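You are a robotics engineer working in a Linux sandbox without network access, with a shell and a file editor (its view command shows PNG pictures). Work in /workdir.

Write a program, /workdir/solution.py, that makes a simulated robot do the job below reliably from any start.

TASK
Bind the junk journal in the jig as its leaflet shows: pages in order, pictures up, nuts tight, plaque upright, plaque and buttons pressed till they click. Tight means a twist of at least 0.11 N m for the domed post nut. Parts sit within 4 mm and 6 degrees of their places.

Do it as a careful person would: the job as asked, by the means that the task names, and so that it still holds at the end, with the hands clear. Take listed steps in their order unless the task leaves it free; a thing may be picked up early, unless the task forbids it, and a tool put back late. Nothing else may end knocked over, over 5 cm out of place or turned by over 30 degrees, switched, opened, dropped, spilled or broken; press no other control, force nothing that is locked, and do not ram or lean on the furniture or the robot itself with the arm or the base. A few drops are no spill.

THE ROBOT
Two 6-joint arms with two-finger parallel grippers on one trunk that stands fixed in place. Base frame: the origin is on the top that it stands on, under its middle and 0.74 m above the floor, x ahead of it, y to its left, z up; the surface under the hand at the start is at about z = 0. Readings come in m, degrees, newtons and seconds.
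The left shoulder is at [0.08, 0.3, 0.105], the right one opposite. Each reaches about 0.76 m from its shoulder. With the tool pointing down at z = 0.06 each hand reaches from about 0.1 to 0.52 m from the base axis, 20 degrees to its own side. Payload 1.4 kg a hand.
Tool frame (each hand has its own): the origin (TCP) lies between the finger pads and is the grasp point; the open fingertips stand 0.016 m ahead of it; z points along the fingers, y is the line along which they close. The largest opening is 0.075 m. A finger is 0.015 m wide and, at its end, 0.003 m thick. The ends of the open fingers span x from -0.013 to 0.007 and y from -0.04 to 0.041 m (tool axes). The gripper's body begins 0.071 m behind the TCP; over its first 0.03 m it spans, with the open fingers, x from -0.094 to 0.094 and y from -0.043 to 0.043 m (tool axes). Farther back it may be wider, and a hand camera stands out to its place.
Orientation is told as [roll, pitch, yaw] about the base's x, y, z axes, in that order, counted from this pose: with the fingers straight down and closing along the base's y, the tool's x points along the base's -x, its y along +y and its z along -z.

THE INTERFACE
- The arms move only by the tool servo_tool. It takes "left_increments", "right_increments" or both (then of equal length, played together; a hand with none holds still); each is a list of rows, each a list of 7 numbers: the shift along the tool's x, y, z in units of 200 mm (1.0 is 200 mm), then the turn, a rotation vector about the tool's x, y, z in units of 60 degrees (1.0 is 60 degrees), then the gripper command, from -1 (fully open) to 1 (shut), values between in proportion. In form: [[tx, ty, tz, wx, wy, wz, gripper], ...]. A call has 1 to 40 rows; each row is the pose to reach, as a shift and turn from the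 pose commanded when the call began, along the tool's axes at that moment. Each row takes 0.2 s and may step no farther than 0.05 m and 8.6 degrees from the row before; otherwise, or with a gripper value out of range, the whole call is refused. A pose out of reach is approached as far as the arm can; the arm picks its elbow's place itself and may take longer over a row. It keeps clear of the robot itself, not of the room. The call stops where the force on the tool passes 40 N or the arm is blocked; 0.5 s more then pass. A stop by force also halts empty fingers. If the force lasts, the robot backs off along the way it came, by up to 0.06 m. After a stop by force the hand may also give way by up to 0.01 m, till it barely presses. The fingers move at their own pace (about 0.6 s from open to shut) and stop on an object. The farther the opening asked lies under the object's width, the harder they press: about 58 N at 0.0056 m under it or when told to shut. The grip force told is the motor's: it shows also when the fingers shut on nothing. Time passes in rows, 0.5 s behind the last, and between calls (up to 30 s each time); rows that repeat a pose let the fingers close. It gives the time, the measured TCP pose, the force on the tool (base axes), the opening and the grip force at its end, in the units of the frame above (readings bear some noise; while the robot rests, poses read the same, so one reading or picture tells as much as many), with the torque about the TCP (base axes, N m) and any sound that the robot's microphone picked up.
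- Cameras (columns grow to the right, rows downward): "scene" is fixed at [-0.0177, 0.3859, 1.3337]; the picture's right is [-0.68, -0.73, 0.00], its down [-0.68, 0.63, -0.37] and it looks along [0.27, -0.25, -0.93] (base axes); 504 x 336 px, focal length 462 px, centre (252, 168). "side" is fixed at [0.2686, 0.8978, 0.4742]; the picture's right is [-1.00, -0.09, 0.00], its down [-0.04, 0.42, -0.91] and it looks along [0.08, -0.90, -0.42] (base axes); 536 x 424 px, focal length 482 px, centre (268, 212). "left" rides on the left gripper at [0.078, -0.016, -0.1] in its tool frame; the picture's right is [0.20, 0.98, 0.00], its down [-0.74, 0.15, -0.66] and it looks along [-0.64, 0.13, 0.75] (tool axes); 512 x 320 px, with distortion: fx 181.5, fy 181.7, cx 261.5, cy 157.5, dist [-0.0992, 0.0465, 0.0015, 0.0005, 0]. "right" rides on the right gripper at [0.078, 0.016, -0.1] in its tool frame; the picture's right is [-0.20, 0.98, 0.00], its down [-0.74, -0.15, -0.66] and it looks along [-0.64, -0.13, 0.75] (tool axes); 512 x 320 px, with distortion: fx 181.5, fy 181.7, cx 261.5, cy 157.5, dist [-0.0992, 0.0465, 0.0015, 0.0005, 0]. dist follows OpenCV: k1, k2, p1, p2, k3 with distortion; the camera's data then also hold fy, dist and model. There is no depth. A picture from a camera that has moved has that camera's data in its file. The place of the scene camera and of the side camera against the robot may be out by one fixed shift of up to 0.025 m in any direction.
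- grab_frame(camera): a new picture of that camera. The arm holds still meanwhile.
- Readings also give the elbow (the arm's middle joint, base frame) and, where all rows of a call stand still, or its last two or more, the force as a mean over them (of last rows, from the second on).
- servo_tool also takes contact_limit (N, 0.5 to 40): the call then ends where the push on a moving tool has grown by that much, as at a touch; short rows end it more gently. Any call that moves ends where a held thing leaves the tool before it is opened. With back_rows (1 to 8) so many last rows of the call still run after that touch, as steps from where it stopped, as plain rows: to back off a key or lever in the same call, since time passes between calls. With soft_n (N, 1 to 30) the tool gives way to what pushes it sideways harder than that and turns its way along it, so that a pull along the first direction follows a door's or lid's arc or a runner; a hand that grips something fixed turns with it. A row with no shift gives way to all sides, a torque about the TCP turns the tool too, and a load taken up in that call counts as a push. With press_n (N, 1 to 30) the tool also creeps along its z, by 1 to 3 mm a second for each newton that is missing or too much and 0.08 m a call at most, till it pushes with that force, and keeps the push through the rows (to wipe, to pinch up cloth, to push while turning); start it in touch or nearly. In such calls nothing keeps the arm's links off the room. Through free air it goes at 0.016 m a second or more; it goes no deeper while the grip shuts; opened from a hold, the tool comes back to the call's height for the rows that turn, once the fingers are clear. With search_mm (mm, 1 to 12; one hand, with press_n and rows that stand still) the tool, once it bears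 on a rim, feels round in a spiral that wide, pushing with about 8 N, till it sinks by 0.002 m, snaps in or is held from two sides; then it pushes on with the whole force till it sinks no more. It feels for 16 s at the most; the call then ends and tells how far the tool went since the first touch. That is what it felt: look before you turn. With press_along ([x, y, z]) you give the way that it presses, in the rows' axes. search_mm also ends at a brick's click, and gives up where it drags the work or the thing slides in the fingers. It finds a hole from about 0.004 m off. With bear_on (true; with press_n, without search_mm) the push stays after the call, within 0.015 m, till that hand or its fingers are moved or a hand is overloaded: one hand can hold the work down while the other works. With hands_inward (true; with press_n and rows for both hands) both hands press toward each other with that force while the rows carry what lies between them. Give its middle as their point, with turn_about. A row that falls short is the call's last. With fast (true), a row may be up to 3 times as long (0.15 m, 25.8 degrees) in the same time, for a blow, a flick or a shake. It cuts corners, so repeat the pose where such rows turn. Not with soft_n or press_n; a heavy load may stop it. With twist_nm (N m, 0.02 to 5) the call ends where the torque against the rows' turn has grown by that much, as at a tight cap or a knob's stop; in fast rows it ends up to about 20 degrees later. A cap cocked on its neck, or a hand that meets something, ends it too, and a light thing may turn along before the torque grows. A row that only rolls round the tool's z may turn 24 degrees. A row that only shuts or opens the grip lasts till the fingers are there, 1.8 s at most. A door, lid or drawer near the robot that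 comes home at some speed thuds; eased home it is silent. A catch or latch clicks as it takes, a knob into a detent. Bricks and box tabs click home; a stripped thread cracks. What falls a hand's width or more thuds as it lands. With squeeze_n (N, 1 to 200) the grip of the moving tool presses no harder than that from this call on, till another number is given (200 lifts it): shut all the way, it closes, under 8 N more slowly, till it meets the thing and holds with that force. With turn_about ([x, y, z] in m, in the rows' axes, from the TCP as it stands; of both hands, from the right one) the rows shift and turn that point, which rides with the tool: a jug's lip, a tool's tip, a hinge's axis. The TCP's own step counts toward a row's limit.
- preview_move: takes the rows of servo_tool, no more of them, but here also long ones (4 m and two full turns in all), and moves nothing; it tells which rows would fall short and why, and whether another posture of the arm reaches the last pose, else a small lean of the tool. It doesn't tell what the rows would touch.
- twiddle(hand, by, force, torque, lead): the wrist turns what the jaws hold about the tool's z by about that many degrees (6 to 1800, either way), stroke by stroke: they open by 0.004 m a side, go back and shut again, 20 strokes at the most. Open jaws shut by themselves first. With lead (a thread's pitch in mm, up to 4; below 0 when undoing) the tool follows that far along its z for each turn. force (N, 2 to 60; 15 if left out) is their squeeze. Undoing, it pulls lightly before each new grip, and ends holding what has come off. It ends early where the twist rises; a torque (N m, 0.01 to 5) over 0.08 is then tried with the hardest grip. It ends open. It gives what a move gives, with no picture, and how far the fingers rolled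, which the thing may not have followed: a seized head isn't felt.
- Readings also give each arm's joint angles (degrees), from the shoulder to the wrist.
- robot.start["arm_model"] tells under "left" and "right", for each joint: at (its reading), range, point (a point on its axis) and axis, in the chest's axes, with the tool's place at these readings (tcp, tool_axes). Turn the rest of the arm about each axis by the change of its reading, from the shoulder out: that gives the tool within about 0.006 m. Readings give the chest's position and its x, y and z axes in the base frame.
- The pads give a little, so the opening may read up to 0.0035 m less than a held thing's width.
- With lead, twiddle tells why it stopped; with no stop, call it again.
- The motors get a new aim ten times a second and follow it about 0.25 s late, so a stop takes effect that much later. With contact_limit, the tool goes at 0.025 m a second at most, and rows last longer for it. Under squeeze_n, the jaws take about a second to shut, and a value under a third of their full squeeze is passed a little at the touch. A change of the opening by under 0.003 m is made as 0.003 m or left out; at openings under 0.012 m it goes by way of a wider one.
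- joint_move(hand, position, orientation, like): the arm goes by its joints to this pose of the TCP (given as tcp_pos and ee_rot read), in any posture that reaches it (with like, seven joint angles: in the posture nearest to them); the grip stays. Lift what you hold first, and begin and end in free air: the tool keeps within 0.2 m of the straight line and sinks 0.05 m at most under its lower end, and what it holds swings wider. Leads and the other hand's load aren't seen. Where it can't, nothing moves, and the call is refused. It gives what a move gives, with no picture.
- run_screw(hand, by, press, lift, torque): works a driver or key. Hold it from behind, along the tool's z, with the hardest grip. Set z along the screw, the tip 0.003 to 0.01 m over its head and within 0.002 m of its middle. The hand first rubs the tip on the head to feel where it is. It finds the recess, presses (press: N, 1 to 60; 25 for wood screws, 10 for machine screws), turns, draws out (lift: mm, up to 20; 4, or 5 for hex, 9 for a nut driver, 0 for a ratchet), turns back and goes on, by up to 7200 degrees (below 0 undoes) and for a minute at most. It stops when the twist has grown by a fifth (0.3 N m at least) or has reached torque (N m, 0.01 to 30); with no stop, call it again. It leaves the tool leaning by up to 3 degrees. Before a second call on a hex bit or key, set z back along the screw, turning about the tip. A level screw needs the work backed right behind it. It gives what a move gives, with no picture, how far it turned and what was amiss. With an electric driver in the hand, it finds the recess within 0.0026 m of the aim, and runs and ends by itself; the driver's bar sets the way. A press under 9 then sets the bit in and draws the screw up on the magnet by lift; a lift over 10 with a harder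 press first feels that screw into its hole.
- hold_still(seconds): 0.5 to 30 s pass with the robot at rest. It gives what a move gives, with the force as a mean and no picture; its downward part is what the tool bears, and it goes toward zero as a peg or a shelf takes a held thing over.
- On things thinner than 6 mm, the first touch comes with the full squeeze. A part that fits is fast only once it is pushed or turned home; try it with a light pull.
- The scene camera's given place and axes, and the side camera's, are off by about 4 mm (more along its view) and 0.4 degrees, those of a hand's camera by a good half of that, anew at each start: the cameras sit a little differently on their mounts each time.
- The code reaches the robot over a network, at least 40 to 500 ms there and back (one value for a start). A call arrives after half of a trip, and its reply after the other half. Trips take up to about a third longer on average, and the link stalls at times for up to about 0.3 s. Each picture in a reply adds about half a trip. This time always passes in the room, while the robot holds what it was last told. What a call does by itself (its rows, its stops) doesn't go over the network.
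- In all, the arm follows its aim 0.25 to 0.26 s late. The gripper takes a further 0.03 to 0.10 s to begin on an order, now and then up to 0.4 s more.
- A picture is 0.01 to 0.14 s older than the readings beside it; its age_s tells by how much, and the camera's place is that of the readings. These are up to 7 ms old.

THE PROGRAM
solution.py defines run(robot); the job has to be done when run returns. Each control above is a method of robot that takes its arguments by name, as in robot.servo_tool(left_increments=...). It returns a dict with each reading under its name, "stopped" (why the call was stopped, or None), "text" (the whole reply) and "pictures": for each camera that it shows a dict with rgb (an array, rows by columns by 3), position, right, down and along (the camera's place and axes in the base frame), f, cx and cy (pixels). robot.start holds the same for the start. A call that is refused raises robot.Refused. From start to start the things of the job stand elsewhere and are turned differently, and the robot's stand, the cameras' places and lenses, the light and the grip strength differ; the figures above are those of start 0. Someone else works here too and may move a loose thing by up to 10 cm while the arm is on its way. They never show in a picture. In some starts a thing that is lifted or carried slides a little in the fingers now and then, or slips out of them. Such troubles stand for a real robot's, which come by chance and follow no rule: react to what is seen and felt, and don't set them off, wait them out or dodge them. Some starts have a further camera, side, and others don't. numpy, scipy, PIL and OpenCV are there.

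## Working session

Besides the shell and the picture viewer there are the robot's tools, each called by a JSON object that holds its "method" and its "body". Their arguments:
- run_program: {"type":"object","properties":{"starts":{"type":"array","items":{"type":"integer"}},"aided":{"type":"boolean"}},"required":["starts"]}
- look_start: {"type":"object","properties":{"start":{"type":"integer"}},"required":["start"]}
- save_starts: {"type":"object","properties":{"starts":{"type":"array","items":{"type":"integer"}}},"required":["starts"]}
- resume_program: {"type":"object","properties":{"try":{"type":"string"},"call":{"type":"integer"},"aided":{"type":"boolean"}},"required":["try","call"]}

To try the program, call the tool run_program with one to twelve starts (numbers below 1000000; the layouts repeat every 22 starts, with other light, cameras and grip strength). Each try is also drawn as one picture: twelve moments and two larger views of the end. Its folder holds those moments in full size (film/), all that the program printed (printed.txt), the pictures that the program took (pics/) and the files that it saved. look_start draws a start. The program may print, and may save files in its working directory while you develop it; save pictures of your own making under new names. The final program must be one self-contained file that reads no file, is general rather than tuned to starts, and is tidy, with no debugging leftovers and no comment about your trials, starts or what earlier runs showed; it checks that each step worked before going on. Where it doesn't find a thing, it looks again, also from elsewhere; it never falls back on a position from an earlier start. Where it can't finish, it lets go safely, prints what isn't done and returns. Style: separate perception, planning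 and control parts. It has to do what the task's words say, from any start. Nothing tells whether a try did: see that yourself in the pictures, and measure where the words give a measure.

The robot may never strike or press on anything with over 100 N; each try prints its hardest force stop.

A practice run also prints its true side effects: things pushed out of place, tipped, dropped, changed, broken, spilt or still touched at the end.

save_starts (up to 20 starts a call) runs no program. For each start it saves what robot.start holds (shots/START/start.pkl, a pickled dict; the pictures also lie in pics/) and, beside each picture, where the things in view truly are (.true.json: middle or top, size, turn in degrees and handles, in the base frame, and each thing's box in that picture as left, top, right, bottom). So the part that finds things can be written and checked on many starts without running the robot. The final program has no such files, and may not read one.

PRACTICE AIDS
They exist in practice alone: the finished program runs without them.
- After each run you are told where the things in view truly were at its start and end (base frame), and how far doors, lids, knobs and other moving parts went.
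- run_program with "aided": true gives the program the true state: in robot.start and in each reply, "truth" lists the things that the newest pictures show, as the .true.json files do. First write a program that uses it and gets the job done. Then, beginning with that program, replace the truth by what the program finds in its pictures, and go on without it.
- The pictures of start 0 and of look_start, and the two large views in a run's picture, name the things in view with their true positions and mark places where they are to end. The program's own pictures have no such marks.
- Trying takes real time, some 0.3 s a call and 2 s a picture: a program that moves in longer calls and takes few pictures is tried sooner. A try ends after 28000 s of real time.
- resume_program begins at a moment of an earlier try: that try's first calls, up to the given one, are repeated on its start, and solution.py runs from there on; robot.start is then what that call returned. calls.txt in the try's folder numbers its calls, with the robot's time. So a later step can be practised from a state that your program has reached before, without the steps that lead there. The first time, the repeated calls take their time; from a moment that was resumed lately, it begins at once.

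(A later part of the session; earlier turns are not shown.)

View /workdir/v/a.png

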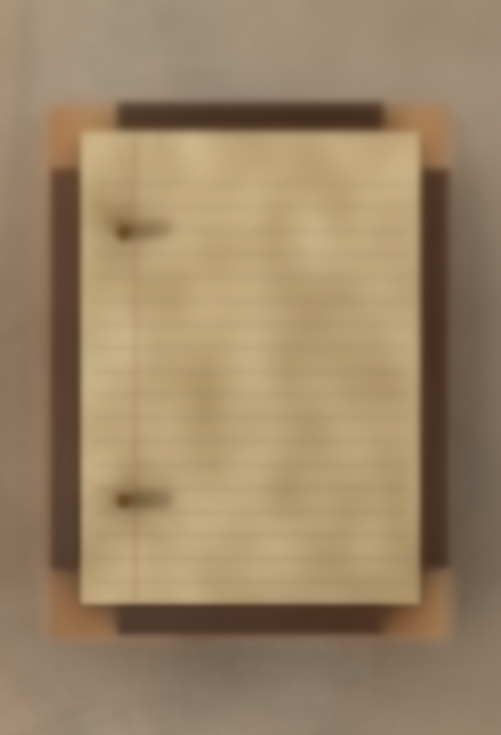

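```bash
cd /workdir && ls && wc -l src/*.py dev.py lib0.py solution.py && cat src/a_geometry.py
```

```text
__pycache__
ba1.py
dev.py
dry.py
f1.py
f2.py
f3.py
g1.py
geo.py
lib0.py
mont.py
pics
runs
shots
solution.py
src
start0
t1.py
t2.py
t3.py
tab.py
top.py
v
zoom.py
  166 src/a_geometry.py
  321 src/b_vision.py
   21 src/c_things.py
  141 src/d_planning.py
   32 dev.py
   99 lib0.py
   51 solution.py
  831 total
import cv2
import numpy as np
from scipy import ndimage
from scipy.optimize import least_squares
from scipy.spatial.transform import Rotation

# =============================================================================
# Geometry
# =============================================================================

X, Y, Z = np.eye(3)
HANDS = ("left", "right")


class Trouble(Exception):
    """A step did not work."""


def other(hand):
    return "right" if hand == "left" else "left"


def norm(v):
    return float(np.linalg.norm(v))


def unit(v):
    v = np.asarray(v, float)
    return v / np.linalg.norm(v, axis=-1, keepdims=True)


def rotation(vector):
    return cv2.Rodrigues(np.asarray(vector, float))[0]


def rotation_vector(R):
    return Rotation.from_matrix(R).as_rotvec()


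def turn(axis, degrees):
    return rotation(unit(axis) * np.radians(degrees))


def turns(axis, degrees):
    """Stack of rotations about the coordinate axis 0, 1 or 2."""
    a = np.radians(degrees)
    i, j = (axis + 1) % 3, (axis + 2) % 3
    R = np.zeros(np.shape(a) + (3, 3))
    R[..., axis, axis] = 1
    R[..., i, i] = R[..., j, j] = np.cos(a)
    R[..., j, i] = np.sin(a)
    R[..., i, j] = -R[..., j, i]
    return R


def pose(position=(0, 0, 0), R=None):
    """Homogeneous transform, or a stack of them."""
    position = np.asarray(position, float)
    R = np.eye(3) if R is None else R
    T = np.zeros(np.broadcast_shapes(position.shape[:-1], R.shape[:-2]) + (4, 4))
    T[..., :3, :3], T[..., :3, 3], T[..., 3, 3] = R, position, 1
    return T


def inverse(T):
    Rt = np.swapaxes(T[..., :3, :3], -1, -2)
    return pose(-(Rt @ T[..., :3, 3:])[..., 0], Rt)


def apply(T, points):
    return np.asarray(points, float) @ T[:3, :3].T + T[:3, 3]


def shifted(T, vector):
    """T moved along the base axes."""
    return pose(vector) @ T


def nudge(step):
    """Small motion from a shift (m) and a rotation vector (rad)."""
    return pose(step[:3], rotation(step[3:]))


def difference(A, B):
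    """Shift and rotation vector that lead from A to B, in A's axes."""
    D = inverse(A) @ B
    return np.r_[D[:3, 3], rotation_vector(D[:3, :3])]


def apart(A, B):
    """Distance (m) and angle (degrees) between two poses."""
    d = difference(A, B)
    return norm(d[:3]), float(np.degrees(norm(d[3:])))


def yaw_of(T):
    return float(np.degrees(np.arctan2(T[1, 0], T[0, 0])))


def flat_pose(position, yaw):
    return pose(position, turn(Z, yaw))


def wrap(degrees, period=360.0):
    return (degrees + period / 2) % period - period / 2


# =============================================================================
# The arms
# =============================================================================

TOOL_DOWN = np.diag([-1.0, 1.0, -1.0])
JOINT_RANGE = np.array([[-148, 173], [-88, 118], [2, 175], [-88, 88], [2, 178], [-118, 118]], float)
MIRROR = {"left": -1, "right": 1}
UPPER_ARM = 0.264
FOREARM = np.array([0.245, 0.0, 0.06])
WRIST_LINK = 0.074
WRIST_TO_TCP = np.array([0.044, 0.0, 0.1662])
FLANGE = np.array([[0, 0, 1.0], [0, 1, 0], [-1, 0, 0]])
FINGER_REACH = 0.016
MAX_OPENING = 0.075


def arm_base(hand):
    return np.array([0.06, -0.3 * MIRROR[hand], 0.105])


def link_poses(hand, q):
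    """Poses of upper arm, forearm, wrist link and tool for joint angles (..., 6)."""
    q, s = np.asarray(q, float), MIRROR[hand]
    swing = turns(2, s * q[..., 0])
    upper = pose(arm_base(hand) + 0.02 * swing[..., 0], swing @ turns(1, q[..., 1]))
    fore = upper @ pose([0, 0, UPPER_ARM], turns(1, q[..., 2] - 90))
    wrist = fore @ pose(FOREARM, turns(1, q[..., 3]))
    roll = turns(2, -s * (q[..., 4] - 90)) @ turns(0, s * q[..., 5]) @ FLANGE
    return upper, fore, wrist, wrist @ pose([WRIST_LINK, 0, 0], roll) @ pose(WRIST_TO_TCP)


def forward(hand, q):
    return link_poses(hand, q)[3]


def joints_for(hand, T):
    """Joint angles (..., 6) that give the tool pose T; NaN where it is too far."""
    s, R = MIRROR[hand], T[..., :3, :3]
    w = T[..., :3, 3] - R @ WRIST_TO_TCP - arm_base(hand)
    swing = np.degrees(np.arctan2(w[..., 1], w[..., 0]))
    M = turns(2, -swing) @ R @ FLANGE.T
    pitch = np.arctan2(-M[..., 2, 0], M[..., 0, 0])
    yaw = np.degrees(np.arcsin(np.clip(M[..., 1, 0], -1, 1)))
    roll = np.degrees(np.arctan2(-M[..., 1, 2], M[..., 1, 1]))
    r = np.hypot(w[..., 0], w[..., 1]) - 0.02 - WRIST_LINK * np.cos(pitch)
    h = w[..., 2] + WRIST_LINK * np.sin(pitch)
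    fore = norm(FOREARM)
    cosine = (r * r + h * h - UPPER_ARM ** 2 - fore ** 2) / (2 * UPPER_ARM * fore)
    bend = np.arccos(np.where(np.abs(cosine) < 1, cosine, np.nan))
    lean = np.degrees(np.arctan2(r, h) - np.arctan2(fore * np.sin(bend), UPPER_ARM + fore * np.cos(bend)))
    elbow = np.degrees(bend + np.arctan2(FOREARM[2], FOREARM[0]))
    flex = wrap(np.degrees(pitch) - lean - elbow + 90)
    return np.stack([s * swing, lean, elbow, flex, 90 - s * yaw, s * roll], -1)


def joint_room(q):
    """Degrees left to the nearest joint stop or to the stretched elbow."""
    low = np.maximum(JOINT_RANGE[:, 0], [-180, -180, 20, -180, -180, -180])
    return np.nan_to_num(np.minimum(q - low, JOINT_RANGE[:, 1] - q).min(-1), nan=-99.0)
```

```bash
cd /workdir && cat src/b_vision.py src/c_things.py
```

```text
# =============================================================================
# Perception: pictures, shapes, and fitting a shape to its edges
# =============================================================================

UNKNOWN = (np.nan, np.nan, np.nan)


def tones(rgb):
    """Log brightness, warmth and greenness of colours; shadows change only the first."""
    r, g, b = np.moveaxis(np.log(np.asarray(rgb, np.float32) + 12), -1, 0)
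    return np.stack([(r + g + b) / 3, r - b, 1.5 * (g - (r + b) / 2)], -1)


def sample(image, uv):
    """Bilinear samples of an image at pixel positions (..., 2)."""
    flat = np.asarray(uv, np.float32).reshape(-1, 2)
    count = len(flat)
    grid = np.resize(flat, (count // 512 + 1, 512, 2))
    out = cv2.remap(image, grid, None, cv2.INTER_LINEAR, borderMode=cv2.BORDER_REPLICATE)
    return out.reshape((-1,) + image.shape[2:])[:count].reshape(np.shape(uv)[:-1] + image.shape[2:])


class View:
    """One picture, its lens, the camera's pose T, and the balls of the robot that hide things in it."""

    def __init__(self, picture, T=None, hiding=np.zeros((0, 4))):
        self.rgb = np.ascontiguousarray(picture["rgb"], np.float32)
        self.tones = tones(cv2.GaussianBlur(self.rgb, (0, 0), 0.6))
        self.f = np.array([picture["f"], picture.get("fy", picture["f"])], float)
        self.centre = np.array([picture["cx"], picture["cy"]], float)
        self.lens = np.array(picture.get("dist", np.zeros(5)), float)
        axes = np.stack([picture["right"], picture["down"], picture["along"]], 1)
        self.told = pose(picture["position"], Rotation.from_matrix(axes).as_matrix())
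        self.T = self.told if T is None else T
        self.hiding = hiding

    @property
    def eye(self):
        return self.T[:3, 3]

    def project(self, points):
        d = (np.asarray(points, float) - self.eye) @ self.T[:3, :3]
        depth = np.maximum(d[..., 2], 1e-3)
        x, y = np.clip(d[..., 0] / depth, -3, 3), np.clip(d[..., 1] / depth, -3, 3)
        k1, k2, p1, p2, k3 = self.lens
        r2 = x * x + y * y
        gain = 1 + r2 * (k1 + r2 * (k2 + r2 * k3))
        return np.stack([x * gain + 2 * p1 * x * y + p2 * (r2 + 2 * x * x),
                         y * gain + p1 * (r2 + 2 * y * y) + 2 * p2 * x * y], -1) * self.f + self.centre

    def rays(self, uv):
        K = np.array([[self.f[0], 0, self.centre[0]], [0, self.f[1], self.centre[1]], [0, 0, 1]])
        xy = cv2.undistortPointsIter(np.asarray(uv, float).reshape(-1, 1, 2), K, self.lens, None, None,
                                     (cv2.TERM_CRITERIA_COUNT, 20, 0))[:, 0]
        return unit(np.c_[xy, np.ones(len(xy))] @ self.T[:3, :3].T)

    def on_level(self, uv, height):
        rays = self.rays(uv)
        return self.eye + rays * ((height - self.eye[2]) / rays[:, 2])[:, None]

    def within(self, uv, border=3):
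        size = np.array(self.rgb.shape[1::-1]) - 1
        return ((uv >= border) & (uv <= size - border)).all(-1)

    def shows(self, points, border=3):
        return self.within(self.project(points), border) & ~hidden(self.eye, points, self.hiding)

    def plan(self, T, half, step):
        """The picture as seen square on to the x-y plane of T: rows along x, columns along y."""
        x, y = (np.arange(-round(h / step), round(h / step) + 1) * step for h in half)
        points = apply(T, np.stack(np.broadcast_arrays(x[:, None], y[None], 0.0), -1))
        uv = self.project(points)
        return sample(self.rgb, uv), self.within(uv, 1), points


def hidden(eye, points, balls):
    """Which points lie behind one of the balls, seen from the eye."""
    rays, centres = np.asarray(points, float) - eye, balls[:, :3] - eye
    length = np.linalg.norm(rays, axis=-1, keepdims=True)
    along = rays @ centres.T / length
    inside = balls[:, 3] ** 2 - (centres ** 2).sum(1) + along ** 2
    entry = along - np.sqrt(np.maximum(inside, 0))
    return ((inside > 0) & (entry > 0.012) & (entry < length + 0.004)).any(-1)


class Block:
    """A box of one colour; `top` is the colour of its +z face where that differs."""

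    def __init__(self, centre, size, colour, top=None, R=None, edges=True):
        self.T, self.half = pose(centre, R), np.asarray(size, float) / 2
        self.tones, self.edges = tones([colour, top or colour]), edges

    def outline(self, eye, spacing):
        points, tangents = [], []
        for a in range(3):
            count = int(2 * self.half[a] / spacing)
            b, c = (a + 1) % 3, (a + 2) % 3
            for sb in (-1, 1):
                for sc in (-1, 1):
                    if count and (sb * eye[b] > self.half[b] or sc * eye[c] > self.half[c]):
                        p = np.zeros((count, 3))
                        p[:, a] = ((np.arange(count) + 0.5) / count * 2 - 1) * self.half[a]
                        p[:, b], p[:, c] = sb * self.half[b], sc * self.half[c]
                        points.append(p)
                        tangents.append(np.tile(np.eye(3)[a], (count, 1)))
        return points, tangents

    def hit(self, eye, rays):
        """Where rays from the eye enter, in ray lengths, and whether that is on the top."""
        with np.errstate(divide="ignore", invalid="ignore"):
            a, b = (-self.half - eye) / rays, (self.half - eye) / rays
        near, far = np.minimum(a, b), np.maximum(a, b)
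        entry = near.max(1)
        return np.where((entry < far.min(1)) & (entry > 0), entry, np.inf), (near[:, 2] >= entry) & (eye[2] > 0)


class Round(Block):
    """An upright cylinder."""

    def __init__(self, centre, diameter, height, colour, top=None, edges=True):
        super().__init__(centre, (diameter, diameter, height), colour, top, edges=edges)

    def outline(self, eye, spacing):
        r, h = self.half[0], self.half[2]
        a = np.linspace(0, 2 * np.pi, max(12, int(2 * np.pi * r / spacing)), endpoint=False)
        ring = np.stack([np.cos(a), np.sin(a), 0 * a], 1)
        levels = (-h, h) if h > 3e-4 else (h,)
        points, tangents = [r * ring + z * Z for z in levels], [np.cross(Z, ring)] * len(levels)
        count, reach = int(2 * h / spacing), np.hypot(eye[0], eye[1])
        if count and reach > 2 * r:
            for side in (-1, 1):
                b = np.arctan2(eye[1], eye[0]) + side * np.arccos(r / reach)
                z = ((np.arange(count) + 0.5) / count * 2 - 1) * h
                points.append(r * np.array([np.cos(b), np.sin(b), 0]) + z[:, None] * Z)
                tangents.append(np.tile(Z, (count, 1)))
        return points, tangents

    def hit(self, eye, rays):
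        a, b = (rays[:, :2] ** 2).sum(1), rays[:, :2] @ eye[:2]
        with np.errstate(divide="ignore", invalid="ignore"):
            root = np.sqrt(b * b - a * (eye[:2] @ eye[:2] - self.half[0] ** 2))
            low, high = (-self.half[2] - eye[2]) / rays[:, 2], (self.half[2] - eye[2]) / rays[:, 2]
            cap = np.minimum(low, high)
            entry, leave = np.maximum((-b - root) / a, cap), np.minimum((-b + root) / a, np.maximum(low, high))
        return np.where((entry < leave) & (entry > 0), entry, np.inf), (cap >= entry) & (eye[2] > 0)


def cast(eye, points, things, behind):
    """Tones met by the rays from the eye through the points, and how far along; things are (pose, solids)."""
    reach, seen = np.full(len(points), np.inf), np.tile(tones(behind), (len(points), 1))
    for T, solids in things:
        for solid in solids:
            into = inverse(T @ solid.T)
            t, top = solid.hit(apply(into, eye), (points - eye) @ into[:3, :3].T)
            nearer = t < reach
            reach[nearer], seen[nearer] = t[nearer], solid.tones[top[nearer].astype(int)]
    return seen, reach


class Edges:
    """The edges of a shape that one view should show, with the change of tone expected across each."""

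    def __init__(self, view, shape, T, around=(), behind=UNKNOWN, pixels=3.0):
        spacing = pixels * norm(T[:3, 3] - view.eye) / view.f[0]
        points, tangents, owner = [np.zeros((0, 3))], [np.zeros((0, 3))], []
        for n, solid in enumerate(shape):
            if solid.edges:
                for p, t in zip(*solid.outline(apply(inverse(T @ solid.T), view.eye), spacing)):
                    points.append(apply(solid.T, p))
                    tangents.append(t @ solid.T[:3, :3].T)
                    owner += [n] * len(p)
        local = np.vstack(points)
        points, tangents = apply(T, local), np.vstack(tangents) @ T[:3, :3].T
        rays = points - view.eye
        across = unit(np.cross(tangents, rays) + 1e-12) * np.linalg.norm(rays, axis=1, keepdims=True) / view.f[0]
        things = [(T, shape), *around]
        seen, reach = cast(view.eye, np.vstack([points - 0.7 * across, points + 0.7 * across, points]), things, behind)
        (before, after, _), reach = np.split(seen, 3), np.split(reach, 3)[2]
        change = after - before
        same = np.abs(change).max(1) < 0.02
        keep = (reach > 0.996) & ~same & view.shows(points) & ~(np.isnan(before[:, 0]) & np.isnan(after[:, 0]))
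        uv = view.project(points)
        along = unit(view.project(points + 1e-4 * tangents) - uv + 1e-12)
        normal = np.stack([-along[:, 1], along[:, 0]], 1)
        normal *= np.sign(((view.project(points + across) - uv) * normal).sum(1, keepdims=True))
        self.view, self.local, self.normal = view, local[keep], normal[keep]
        self.change, self.owner = change[keep].astype(np.float32), np.array(owner, int)[keep]

    def __len__(self):
        return len(self.local)

    def likeness(self, change):
        """How well measured changes of tone (points, ..., 3) suit the expected ones: 0 to about 1."""
        expected = self.change.reshape((len(self),) + (1,) * (change.ndim - 2) + (3,))
        size = np.sqrt((change ** 2).sum(-1)) + 1e-6
        wanted = np.sqrt((expected ** 2).sum(-1))
        cosine = np.maximum((change * expected).sum(-1) / (size * wanted), 0)
        known = cosine ** 2 * size / (size + np.minimum(0.25 * wanted, 0.2))
        return np.where(np.isnan(wanted), 0.8 * size / (size + 0.12), known)

    def scores(self, uv, image, width):
        """Likeness at pixel positions (points, trials, 2)."""
        step = width * self.normal[:, None]
        return self.likeness(sample(image, uv + step) - sample(image, uv - step)) * self.view.within(uv, 0)

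    def measure(self, uv, reach):
        """Offset along the normal to the best edge within reach, and its likeness."""
        t = np.arange(-reach - 1.5, reach + 1.51, 0.5)
        along = self.normal[:, ::-1] * [1, -1]
        line = uv[:, None] + t[:, None] * self.normal[:, None]
        colours = sum(sample(self.view.rgb, line + k * along[:, None]) for k in (-1, 0, 1)) / 3
        shade = tones(colours)
        like = self.likeness(shade[:, 4:] - shade[:, :-4])
        slope = np.linalg.norm(colours[:, 4:] - colours[:, :-4], axis=-1) + 1e-6
        t, rows = t[2:-2], np.arange(len(uv))
        peak = (slope[:, 1:-1] >= slope[:, :-2]) & (slope[:, 1:-1] >= slope[:, 2:])
        best = 1 + np.argmax(like[:, 1:-1] * peak * np.exp(-0.5 * (t[1:-1] / (reach + 0.5)) ** 2), axis=1)
        a, b, c = (slope[rows, best + k] for k in (-1, 0, 1))
        fine = np.clip((a - c) / np.minimum(2 * (a - 2 * b + c), -1e-6), -0.5, 0.5)
        return t[best] + 0.5 * fine, like[rows, best] * peak[rows, best - 1]


def freedoms(shift, degrees, axes=None, pivot=(0, 0, 0)):
    """Expected errors of a pose, as rows of shift and turn: along and about `axes`, turning about `pivot`."""
    axes = np.eye(3) if axes is None else axes
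    shifts = [np.r_[s * a, 0, 0, 0] for s, a in zip(np.broadcast_to(shift, 3), axes.T) if s]
    spins = [np.radians(d) * np.r_[np.cross(pivot, a), a] for d, a in zip(np.broadcast_to(degrees, 3), axes.T) if d]
    return np.array(shifts + spins).reshape(-1, 6)


def camera_freedoms(view, T, shift, degrees):
    """The same for an object at T, as they come from a doubt about the camera's pose."""
    return freedoms(shift, degrees, pivot=apply(inverse(T), view.eye))


class Fit:
    """Fits the pose of a shape to one or more views. `loose` holds the expected errors of the guess."""

    def __init__(self, views, shape, guess, loose, around=(), behind=UNKNOWN):
        self.views, self.shape, self.guess, self.loose = views, shape, guess, loose
        self.around, self.behind = around, behind
        self.x = np.zeros(len(loose))
        self.edges, self.likeness, self.offsets = [], np.zeros(0), np.zeros(0)
        self.information = np.zeros((len(loose), len(loose)))

    @property
    def T(self):
        return self.guess @ nudge(self.x @ self.loose)

    def find_edges(self, pixels):
        found = [Edges(view, self.shape, self.T, self.around, self.behind, pixels) for view in self.views]
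        self.edges = [edges for edges in found if len(edges)]

    def pixels(self, edges):
        """Pixel positions of the edge points and their derivatives (points, 2, freedoms)."""
        T = self.T
        moves = self.loose[:, None, :3] + np.cross(self.loose[:, None, 3:], edges.local)
        uv = edges.view.project(apply(T, edges.local))
        return uv, np.moveaxis(edges.view.project(apply(T, edges.local + 0.01 * moves)) - uv, 0, -1) / 0.01

    def search(self, tries=1500, keep=6, pixels=6.0):
        """Looks widely for the pose, from blurred to sharp, and then refines it."""
        self.find_edges(pixels)
        if not self.edges:
            return self
        rng = np.random.default_rng(0)
        linear = [self.pixels(edges) for edges in self.edges]
        slopes = np.vstack([np.einsum("nik,ni->nk", J, e.normal) for (_, J), e in zip(linear, self.edges)])
        stiffness = slopes.T @ slopes / len(slopes)
        seeds, spread = self.x[None], np.eye(len(self.x))
        for width in (4.0, 3.0, 2.0, 1.4, 1.0):
            if width > 1.5 and np.trace(stiffness) < width ** 2:
                continue
            trials = seeds[np.arange(tries) % len(seeds)]
            trials[len(seeds):] += rng.normal(size=(tries - len(seeds), len(self.x))) @ spread.T
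            score = sum(e.scores((uv[..., None] + J @ (trials - self.x).T).transpose(0, 2, 1).astype(np.float32),
                                 cv2.GaussianBlur(e.view.tones, (0, 0), 0.4 * width), width).sum(0)
                        for (uv, J), e in zip(linear, self.edges)) / len(slopes) - 0.003 * (trials ** 2).sum(1)
            order, seeds = np.argsort(-score)[:200], []
            for x in trials[order]:
                if len(seeds) < keep and all((x - s) @ stiffness @ (x - s) > width ** 2 for s in seeds):
                    seeds.append(x)
            seeds, tries = np.array(seeds), max(tries * 2 // 3, 400)
            spread = np.linalg.cholesky(np.linalg.inv(2 * np.eye(len(self.x)) + stiffness * len(self.x) / width ** 2))
        results = []
        for x in seeds[:3]:
            self.x = x.copy()
            self.refine((2.5, 1.5), pixels)
            results.append((self.match - 0.003 * self.x @ self.x, self.x))
        self.x = max(results, key=lambda result: result[0])[1]
        return self.refine((1.5, 1.5))

    def refine(self, reaches=(4, 3, 2, 1.5, 1.5), pixels=3.0):
        """Draws the shape onto the nearest suitable edges."""
        for n, reach in enumerate(reaches):
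            if n % 3 == 0:
                self.find_edges(pixels)
            if not self.edges:
                self.likeness = self.offsets = np.zeros(0)
                return self
            parts = []
            for edges in self.edges:
                uv, J = self.pixels(edges)
                parts.append((np.einsum("nik,ni->nk", J, edges.normal), *edges.measure(uv, reach)))
            slopes, offsets, self.likeness = (np.concatenate(part) for part in zip(*parts))
            step = np.zeros(len(self.x))
            for scale in (0.6 * reach, 0.4 * reach, 0.3 * reach, 0.3 * reach):
                weight = pixels / 3 * self.likeness ** 2 / (1 + ((offsets - slopes @ step) / scale) ** 2) ** 2
                self.information = slopes.T @ (weight[:, None] * slopes)
                step = np.linalg.solve(self.information + np.eye(len(step)), slopes.T @ (weight * offsets) - self.x)
            self.x, self.offsets = self.x + step, offsets - slopes @ step
        return self

    @property
    def support(self):
        """Per edge point: how well the picture bears it out."""
        return self.likeness * np.exp(-0.5 * (self.offsets / 0.7) ** 2)

    @property
    def match(self):
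        return float(self.support.sum() / (len(self.offsets) + 3))
# =============================================================================
# Perception: the things of the job
# =============================================================================

TABLE, WOOD, DARK_WOOD, BRASS = (185, 175, 158), (185, 130, 80), (80, 55, 45), (150, 110, 45)
LEDGER, MAROON = (190, 175, 130), (60, 22, 28)

JIG_SIZE = np.array([0.164, 0.122, 0.04])
COVER_SIZE = np.array([0.142, 0.102, 0.004])
LINING = 0.044
POSTS = np.array([[-0.04, 0.038, 0.071], [0.04, 0.038, 0.071]])
POST_DIAMETER = 0.0045


def jig_shape():
    fences = [((0, 0.0545), (0.12, 0.006)), ((0, -0.0555), (0.1, 0.008)),
              ((0.0755, 0), (0.008, 0.08)), ((-0.0755, 0), (0.008, 0.08))]
    return ([Block((0, 0, JIG_SIZE[2] / 2), JIG_SIZE, WOOD),
             Block((0, 0, LINING - 0.002), COVER_SIZE, MAROON, LEDGER)]
            + [Block((*at, 0.042), (*size, 0.004), DARK_WOOD) for at, size in fences]
            + [Round((x, y, (z + LINING) / 2), POST_DIAMETER, z - LINING, BRASS) for x, y, z in POSTS])
```

```bash
cd /workdir && cat src/d_planning.py solution.py dev.py
```

```text
# =============================================================================
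# Planning: collision model and paths
# =============================================================================

FINGER_BALLS = np.array([
    [0.000, 0.000, 0.011, 0.005], [-0.007, 0.000, 0.010, 0.005], [0.001, 0.000, -0.003, 0.006],
    [-0.014, 0.000, -0.004, 0.006], [0.000, 0.001, -0.017, 0.007], [-0.023, 0.001, -0.015, 0.007],
    [-0.002, 0.004, -0.032, 0.009], [-0.020, 0.004, -0.032, 0.009], [-0.038, 0.003, -0.029, 0.009],
    [-0.058, 0.006, -0.043, 0.011], [-0.006, 0.011, -0.051, 0.014], [-0.032, 0.011, -0.051, 0.014],
    [-0.083, 0.008, -0.051, 0.013]])
BODY_BALLS = np.array(
    [[x, y, -0.083, 0.019] for x in (-0.075, -0.04, -0.005) for y in (-0.024, 0.024)]
    + [[-0.044, 0, -0.11, 0.032], [-0.044, 0, -0.14, 0.031], [-0.044, 0, -0.17, 0.033], [-0.083, 0, -0.105, 0.018],
       [0.0, 0, -0.122, 0.011], [0.027, 0, -0.12, 0.011], [0.054, 0, -0.117, 0.012]])
WRIST_BALLS = np.array([[0, 0, 0, 0.04], [0.037, 0, 0.02, 0.035], [WRIST_LINK, 0, 0.068, 0.042]])
FOREARM_BALLS = np.array([[x, 0, 0.06, 0.034] for x in np.linspace(0, 0.21, 6)] + [[0, 0, 0.02, 0.05]])
UPPER_ARM_BALLS = np.array([[0, 0, z, 0.038] for z in np.linspace(0, 0.22, 6)])
NO_BALLS = np.zeros((0, 4))


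def hand_balls(hand, opening):
    """Balls (x, y, z, radius) that cover a hand, in its tool frame; the fingers come first."""
    finger = FINGER_BALLS + [0, opening / 2, 0, 0]
    camera = [[0.086, 0.016 * MIRROR[hand], -0.11, 0.019]]
    return np.vstack([finger, finger * [1, -1, 1, 1], BODY_BALLS, camera])


def placed(T, balls):
    """Balls carried by the pose or poses T."""
    centres = balls[:, :3] @ np.swapaxes(T[..., :3, :3], -1, -2) + T[..., None, :3, 3]
    return np.concatenate([centres, np.broadcast_to(balls[:, 3:], centres.shape[:-1] + (1,))], -1)


def ball_gap(a, b):
    """Least gap between two sets of balls, per leading index."""
    square = (a[..., :3] ** 2).sum(-1)[..., :, None] + (b[..., :3] ** 2).sum(-1)[..., None, :] \
        - 2 * a[..., :3] @ np.swapaxes(b[..., :3], -1, -2)
    return (np.sqrt(np.maximum(square, 0)) - a[..., :, None, 3] - b[..., None, :, 3]).min((-1, -2))


class Box:
    """An obstacle: pose of its middle and its half sizes."""

    def __init__(self, T, half):
        self.T, self.half = T, np.asarray(half, float)

    def gap(self, balls):
        d = np.abs((balls[..., :3] - self.T[:3, 3]) @ self.T[:3, :3]) - self.half
        outside = np.sqrt((np.maximum(d, 0) ** 2).sum(-1))
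        return (outside + np.minimum(d.max(-1), 0) - balls[..., 3]).min(-1)


def arm_balls(hand, q, carried):
    """Balls of the hand (with its load) and wrist, the forearm, and the upper arm with the foot."""
    upper, fore, wrist, tool = link_poses(hand, q)
    foot = np.array([[*arm_base(hand)[:2], z, 0.04] for z in (0.02, 0.06)])
    inner = placed(upper, UPPER_ARM_BALLS)
    inner = np.concatenate([inner, np.broadcast_to(foot, inner.shape[:-2] + foot.shape)], -2)
    return np.concatenate([placed(tool, carried), placed(wrist, WRIST_BALLS)], -2), placed(fore, FOREARM_BALLS), inner


class Space:
    """The room in which one arm moves: boxes, the other arm, and the arm itself."""

    def __init__(self, hand, carried, boxes, other_balls=None):
        self.hand, self.carried, self.boxes, self.other_balls = hand, carried, boxes, other_balls

    def gaps(self, q):
        """Clearance (m) to each obstacle for postures q (n, 6), as an array (n, obstacles)."""
        outer, fore, inner = arm_balls(self.hand, np.nan_to_num(q), self.carried)
        moving = np.concatenate([outer, fore, inner[..., 2:len(UPPER_ARM_BALLS), :]], -2)
        gaps = [box.gap(moving) for box in self.boxes]
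        gaps.append(ball_gap(outer, inner))
        gaps.append(ball_gap(outer[..., :len(self.carried), :], fore[..., :-3, :]))
        if self.other_balls is not None:
            gaps.append(ball_gap(moving, self.other_balls))
        return np.stack(gaps, -1)

    def clearance(self, q):
        return np.where(joint_room(q) > 0, self.gaps(q).min(-1), -1.0)

    def route(self, start, goal, margin=0.025):
        """Postures that lead from start to goal; the margin shrinks only as far as the two ends demand."""
        ends = np.array([start, goal])
        end_gaps, end_tools = self.gaps(ends) - 0.002, forward(self.hand, ends)

        def free(q):
            tools = forward(self.hand, q)
            need = np.full((len(q), end_gaps.shape[1]), margin)
            for gap, tool in zip(end_gaps, end_tools):
                away = np.linalg.norm(tools[:, :3, 3] - tool[:3, 3], axis=1)
                need = np.minimum(need, gap + 0.2 * np.maximum(away - 0.02, 0)[:, None])
            return (self.gaps(q) >= need).all(1)

        def leg(a, b):
            steps = int(np.abs((b - a) * [1, 1, 1, 0.7, 0.6, 0.4]).max() / 1.5) + 2
            return a + (b - a) * np.linspace(0, 1, steps)[1:, None]

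        def open_between(a, b):
            q = leg(a, b)
            return free(q[len(q) // 2::6]).all() and free(q).all()

        way = [start, goal] if open_between(start, goal) else self.grow_trees(start, goal, leg, free)
        short, i = [way[0]], 0
        while i < len(way) - 1:
            i = next(j for j in range(len(way) - 1, i, -1) if j == i + 1 or open_between(way[i], way[j]))
            short.append(way[i])
        return short

    def grow_trees(self, start, goal, leg, free):
        """Two random trees, grown from both ends till they meet."""
        rng = np.random.default_rng(0)
        trees = [([start], [-1]), ([goal], [-1])]
        low, high = JOINT_RANGE[:, 0] + [60, 30, 25, 5, 8, 4], JOINT_RANGE[:, 1] - [80, 40, 15, 3, 8, 4]

        def extend(tree, target):
            nodes, parents = tree
            near = int(np.argmin(np.linalg.norm((np.array(nodes) - target) * [1, 1, 1, 0.6, 0.5, 0.3], axis=1)))
            q = leg(nodes[near], target)
            good = free(q)
            count = len(q) if good.all() else int(np.argmin(good)) - 1
            if count > 0:
                nodes.append(q[count - 1])
                parents.append(near)
            return count > 0, count == len(q)

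        def branch(tree):
            nodes, parents = tree
            way, i = [], len(nodes) - 1
            while i >= 0:
                way.append(nodes[i])
                i = parents[i]
            return way

        for n in range(1200):
            a, b = trees[n % 2], trees[1 - n % 2]
            centre = a[0][rng.integers(len(a[0]))] if n % 3 else start + (goal - start) * rng.random()
            spread = min(8 + n / 2, 40) * np.array([0.7, 1, 1, 1, 1, 0.8])
            if extend(a, np.clip(centre + rng.normal(size=6) * spread, low, high))[0] and extend(b, a[0][-1])[1]:
                return branch(trees[0])[::-1] + branch(trees[1])[1:]
        raise Trouble(f"no free way for the {self.hand} arm")
import sys,os;sys.path.insert(0,'/workdir')
import dev,pickle,time
dev.load(globals(),'a','d')
import lib0
def world(s):
    J=np.array(dev.JIG[s%22]);T=[t for t in dev.truth(s) if 'page' in t['name'] or 'cover' in t['name']];T.sort(key=lambda t:t['centre'][2])
    c=(np.array(T[0]['centre'])+T[-1]['centre'])/2;Ry=turn(Z,T[-1]['yaw']+90)
    return [Box(pose([0,0,-.48]),[5,5,.5]),Box(pose([0,J[1]-.56-.5,0]),[5,.5,5]),Box(pose([*J,.035]),[.082,.061,.036]),
      Box(pose(c-[0,0,.03],Ry@turn(Y,-8.9)),[.16,.06,.1]),Box(pose(np.array([J[0]+.19,J[1]+.06,0])+turn(Y,-55)@[.17,0,-.05],turn(Y,-55)),[.17,.22,.05]),
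      Box(pose([0,0,.4]),[.05,.05,.4]),Box(pose([.33,J[1]+.68,.06]),[.15,.1,.06])]
class Bot(lib0.Bot):
    def T(s,h): return pose(*s.pose(h))
    def sync(s,h):
        s.st=s.r.joint_move(hand=h,position=s.st[h+'_tcp_pos'],orientation=s.st[h+'_ee_rot']);
    def follow(s,h,Ts):
        for i in range(0,len(Ts),40):
            rows=[]
            for T in Ts[i:i+40]:
                d=difference(s.cmd[h],T);rows.append([*(d[:3]/.2),*(np.degrees(d[3:])/60),s.g[h]])
            s.rows(h,rows);s.cmd[h]=T
            if 'reach' in s.st['text']: print([l for l in s.st['text'].split('\n') if 'reach' in l])
    def space(s,h): return Space(h,hand_balls(h,0),s.W,np.vstack(arm_balls(other(h),s.q(other(h)),hand_balls(h,0))))
    def go(s,h,q):
        way=s.space(h).route(joints_for(h,s.cmd[h]),q,.035);Ts=[]
        for a,b in zip(way,way[1:]):
            n=1
            while True:
                P=forward(h,a+(b-a)*np.linspace(0,1,n+1)[:,None])
                if np.abs(b-a).max()/n<10 and all(apart(u,v)[0]<.04 and apart(u,v)[1]<7.5 for u,v in zip(P,P[1:])):break
                n+=1
            Ts+=list(P[1:])
        s.follow(h,Ts)
def run(robot):
    s=dev.start_no();b=Bot(robot);b.W=world(s);t0=time.time();J=np.array([*dev.JIG[s%22],.045]);rng=np.random.default_rng(s)
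    b.cmd={h:b.T(h) for h in HANDS};home={h:b.q(h) for h in HANDS}
    for h in HANDS:
        b.sync(h);b.show(h,'sync');b.grip(h,0)
    for h in HANDS:
        t,Rt=lib0.CAM[h];C=pose(t,Rotation.from_matrix(Rt).as_matrix());n=0
        while n<22:
            el=rng.uniform(25,90);az=rng.uniform(0,360);d=rng.uniform(.15,.27)
            v=turn(Z,az)@turn(Y,-el)@X;c=J+d*v
            u,w=np.radians([rng.uniform(-25,25),rng.uniform(18,26)])
            dc=unit([np.tan(u),-np.tan(w),1]);R=turn(v,rng.uniform(0,360))@Rotation.align_vectors([-v],[dc])[0].as_matrix()
            q=joints_for(h,pose(c,R)@inverse(C))
            if joint_room(q)<6 or b.space(h).clearance(q[None])[0]<.035: continue
            try: b.go(h,q)
            except Trouble: continue
            n+=1;b.pic(h,'cal');b.log[-1]['cmd']=q;
        b.go(h,home[h])
    b.save();print(time.time()-t0)
"""development helpers (not part of the final program)"""
import os,re,pickle,json,time,glob
import numpy as np
np.set_printoptions(precision=4,suppress=True,linewidth=170)
def load(ns,*parts):
    for f in sorted(glob.glob('/workdir/src/*.py')):
        if not parts or os.path.basename(f)[0] in parts: exec(compile(open(f).read(),f,'exec'),ns)
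def start_no(): return int(re.search(r'start(\d+)',os.getcwd()).group(1))
JIG={0:(.315,.135),1:(.245,.05),2:(.355,.15),3:(.335,.15),4:(.285,.095),5:(.33,.165),6:(.335,-.275),7:(.30,-.275),8:(.31,.16),9:(.345,.145),10:(.275,.10),11:(.29,.17),12:(.27,.085),13:(.325,.03),14:(.325,-.17),15:(.28,-.255),16:(.34,.05),17:(.315,.145),18:(.29,.135),19:(.33,.04),20:(.275,.085),21:(.29,.15)}
def truth(s): return json.load(open(f'/workdir/shots/{28 if s%22==6 else s%22}/pics/000_scene.true.json'))['things']
def draw(fit,scale=3,crop=True,pad=15,vi=0):
    import cv2
    v=fit.views[vi];im=cv2.resize(np.clip(v.rgb,0,255).astype(np.uint8)[...,::-1],None,fx=scale,fy=scale,interpolation=cv2.INTER_CUBIC).copy()
    k=0;UV=None
    for e in fit.edges:
        s=fit.support[k:k+len(e)] if len(fit.offsets) else np.zeros(len(e));k+=len(e)
        if e.view is not v: continue
        T=fit.T;UV=v.project(e.local@T[:3,:3].T+T[:3,3])
        for (u,w),q in zip(UV,s): cv2.circle(im,(int((u+.5)*scale),int((w+.5)*scale)),1,(0,255,0) if q>.3 else (0,0,255),-1)
    if crop and UV is not None:
        a=np.maximum(UV.min(0)-pad,0)*scale;b=(UV.max(0)+pad)*scale;im=im[int(a[1]):int(b[1]),int(a[0]):int(b[0])]
    return im
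def sheet(ims,out,cols=4,size=(400,300),labels=None):
    import cv2
    rows=-(-len(ims)//cols);M=np.zeros((rows*size[1],cols*size[0],3),np.uint8)
    for k,im in enumerate(ims):
        if im is None or not im.size: continue
        s=min(size[0]/im.shape[1],size[1]/im.shape[0]);im=cv2.resize(im,(max(1,int(im.shape[1]*s)),max(1,int(im.shape[0]*s))),interpolation=cv2.INTER_AREA if s<1 else cv2.INTER_CUBIC)
        y,x=k//cols*size[1],k%cols*size[0];M[y:y+im.shape[0],x:x+im.shape[1]]=im
        if labels:
            for c,t in(((0,0,0),3),((0,255,255),1)): cv2.putText(M,str(labels[k]),(x+2,y+13),0,.45,c,t)
    cv2.imwrite(out,M)
```

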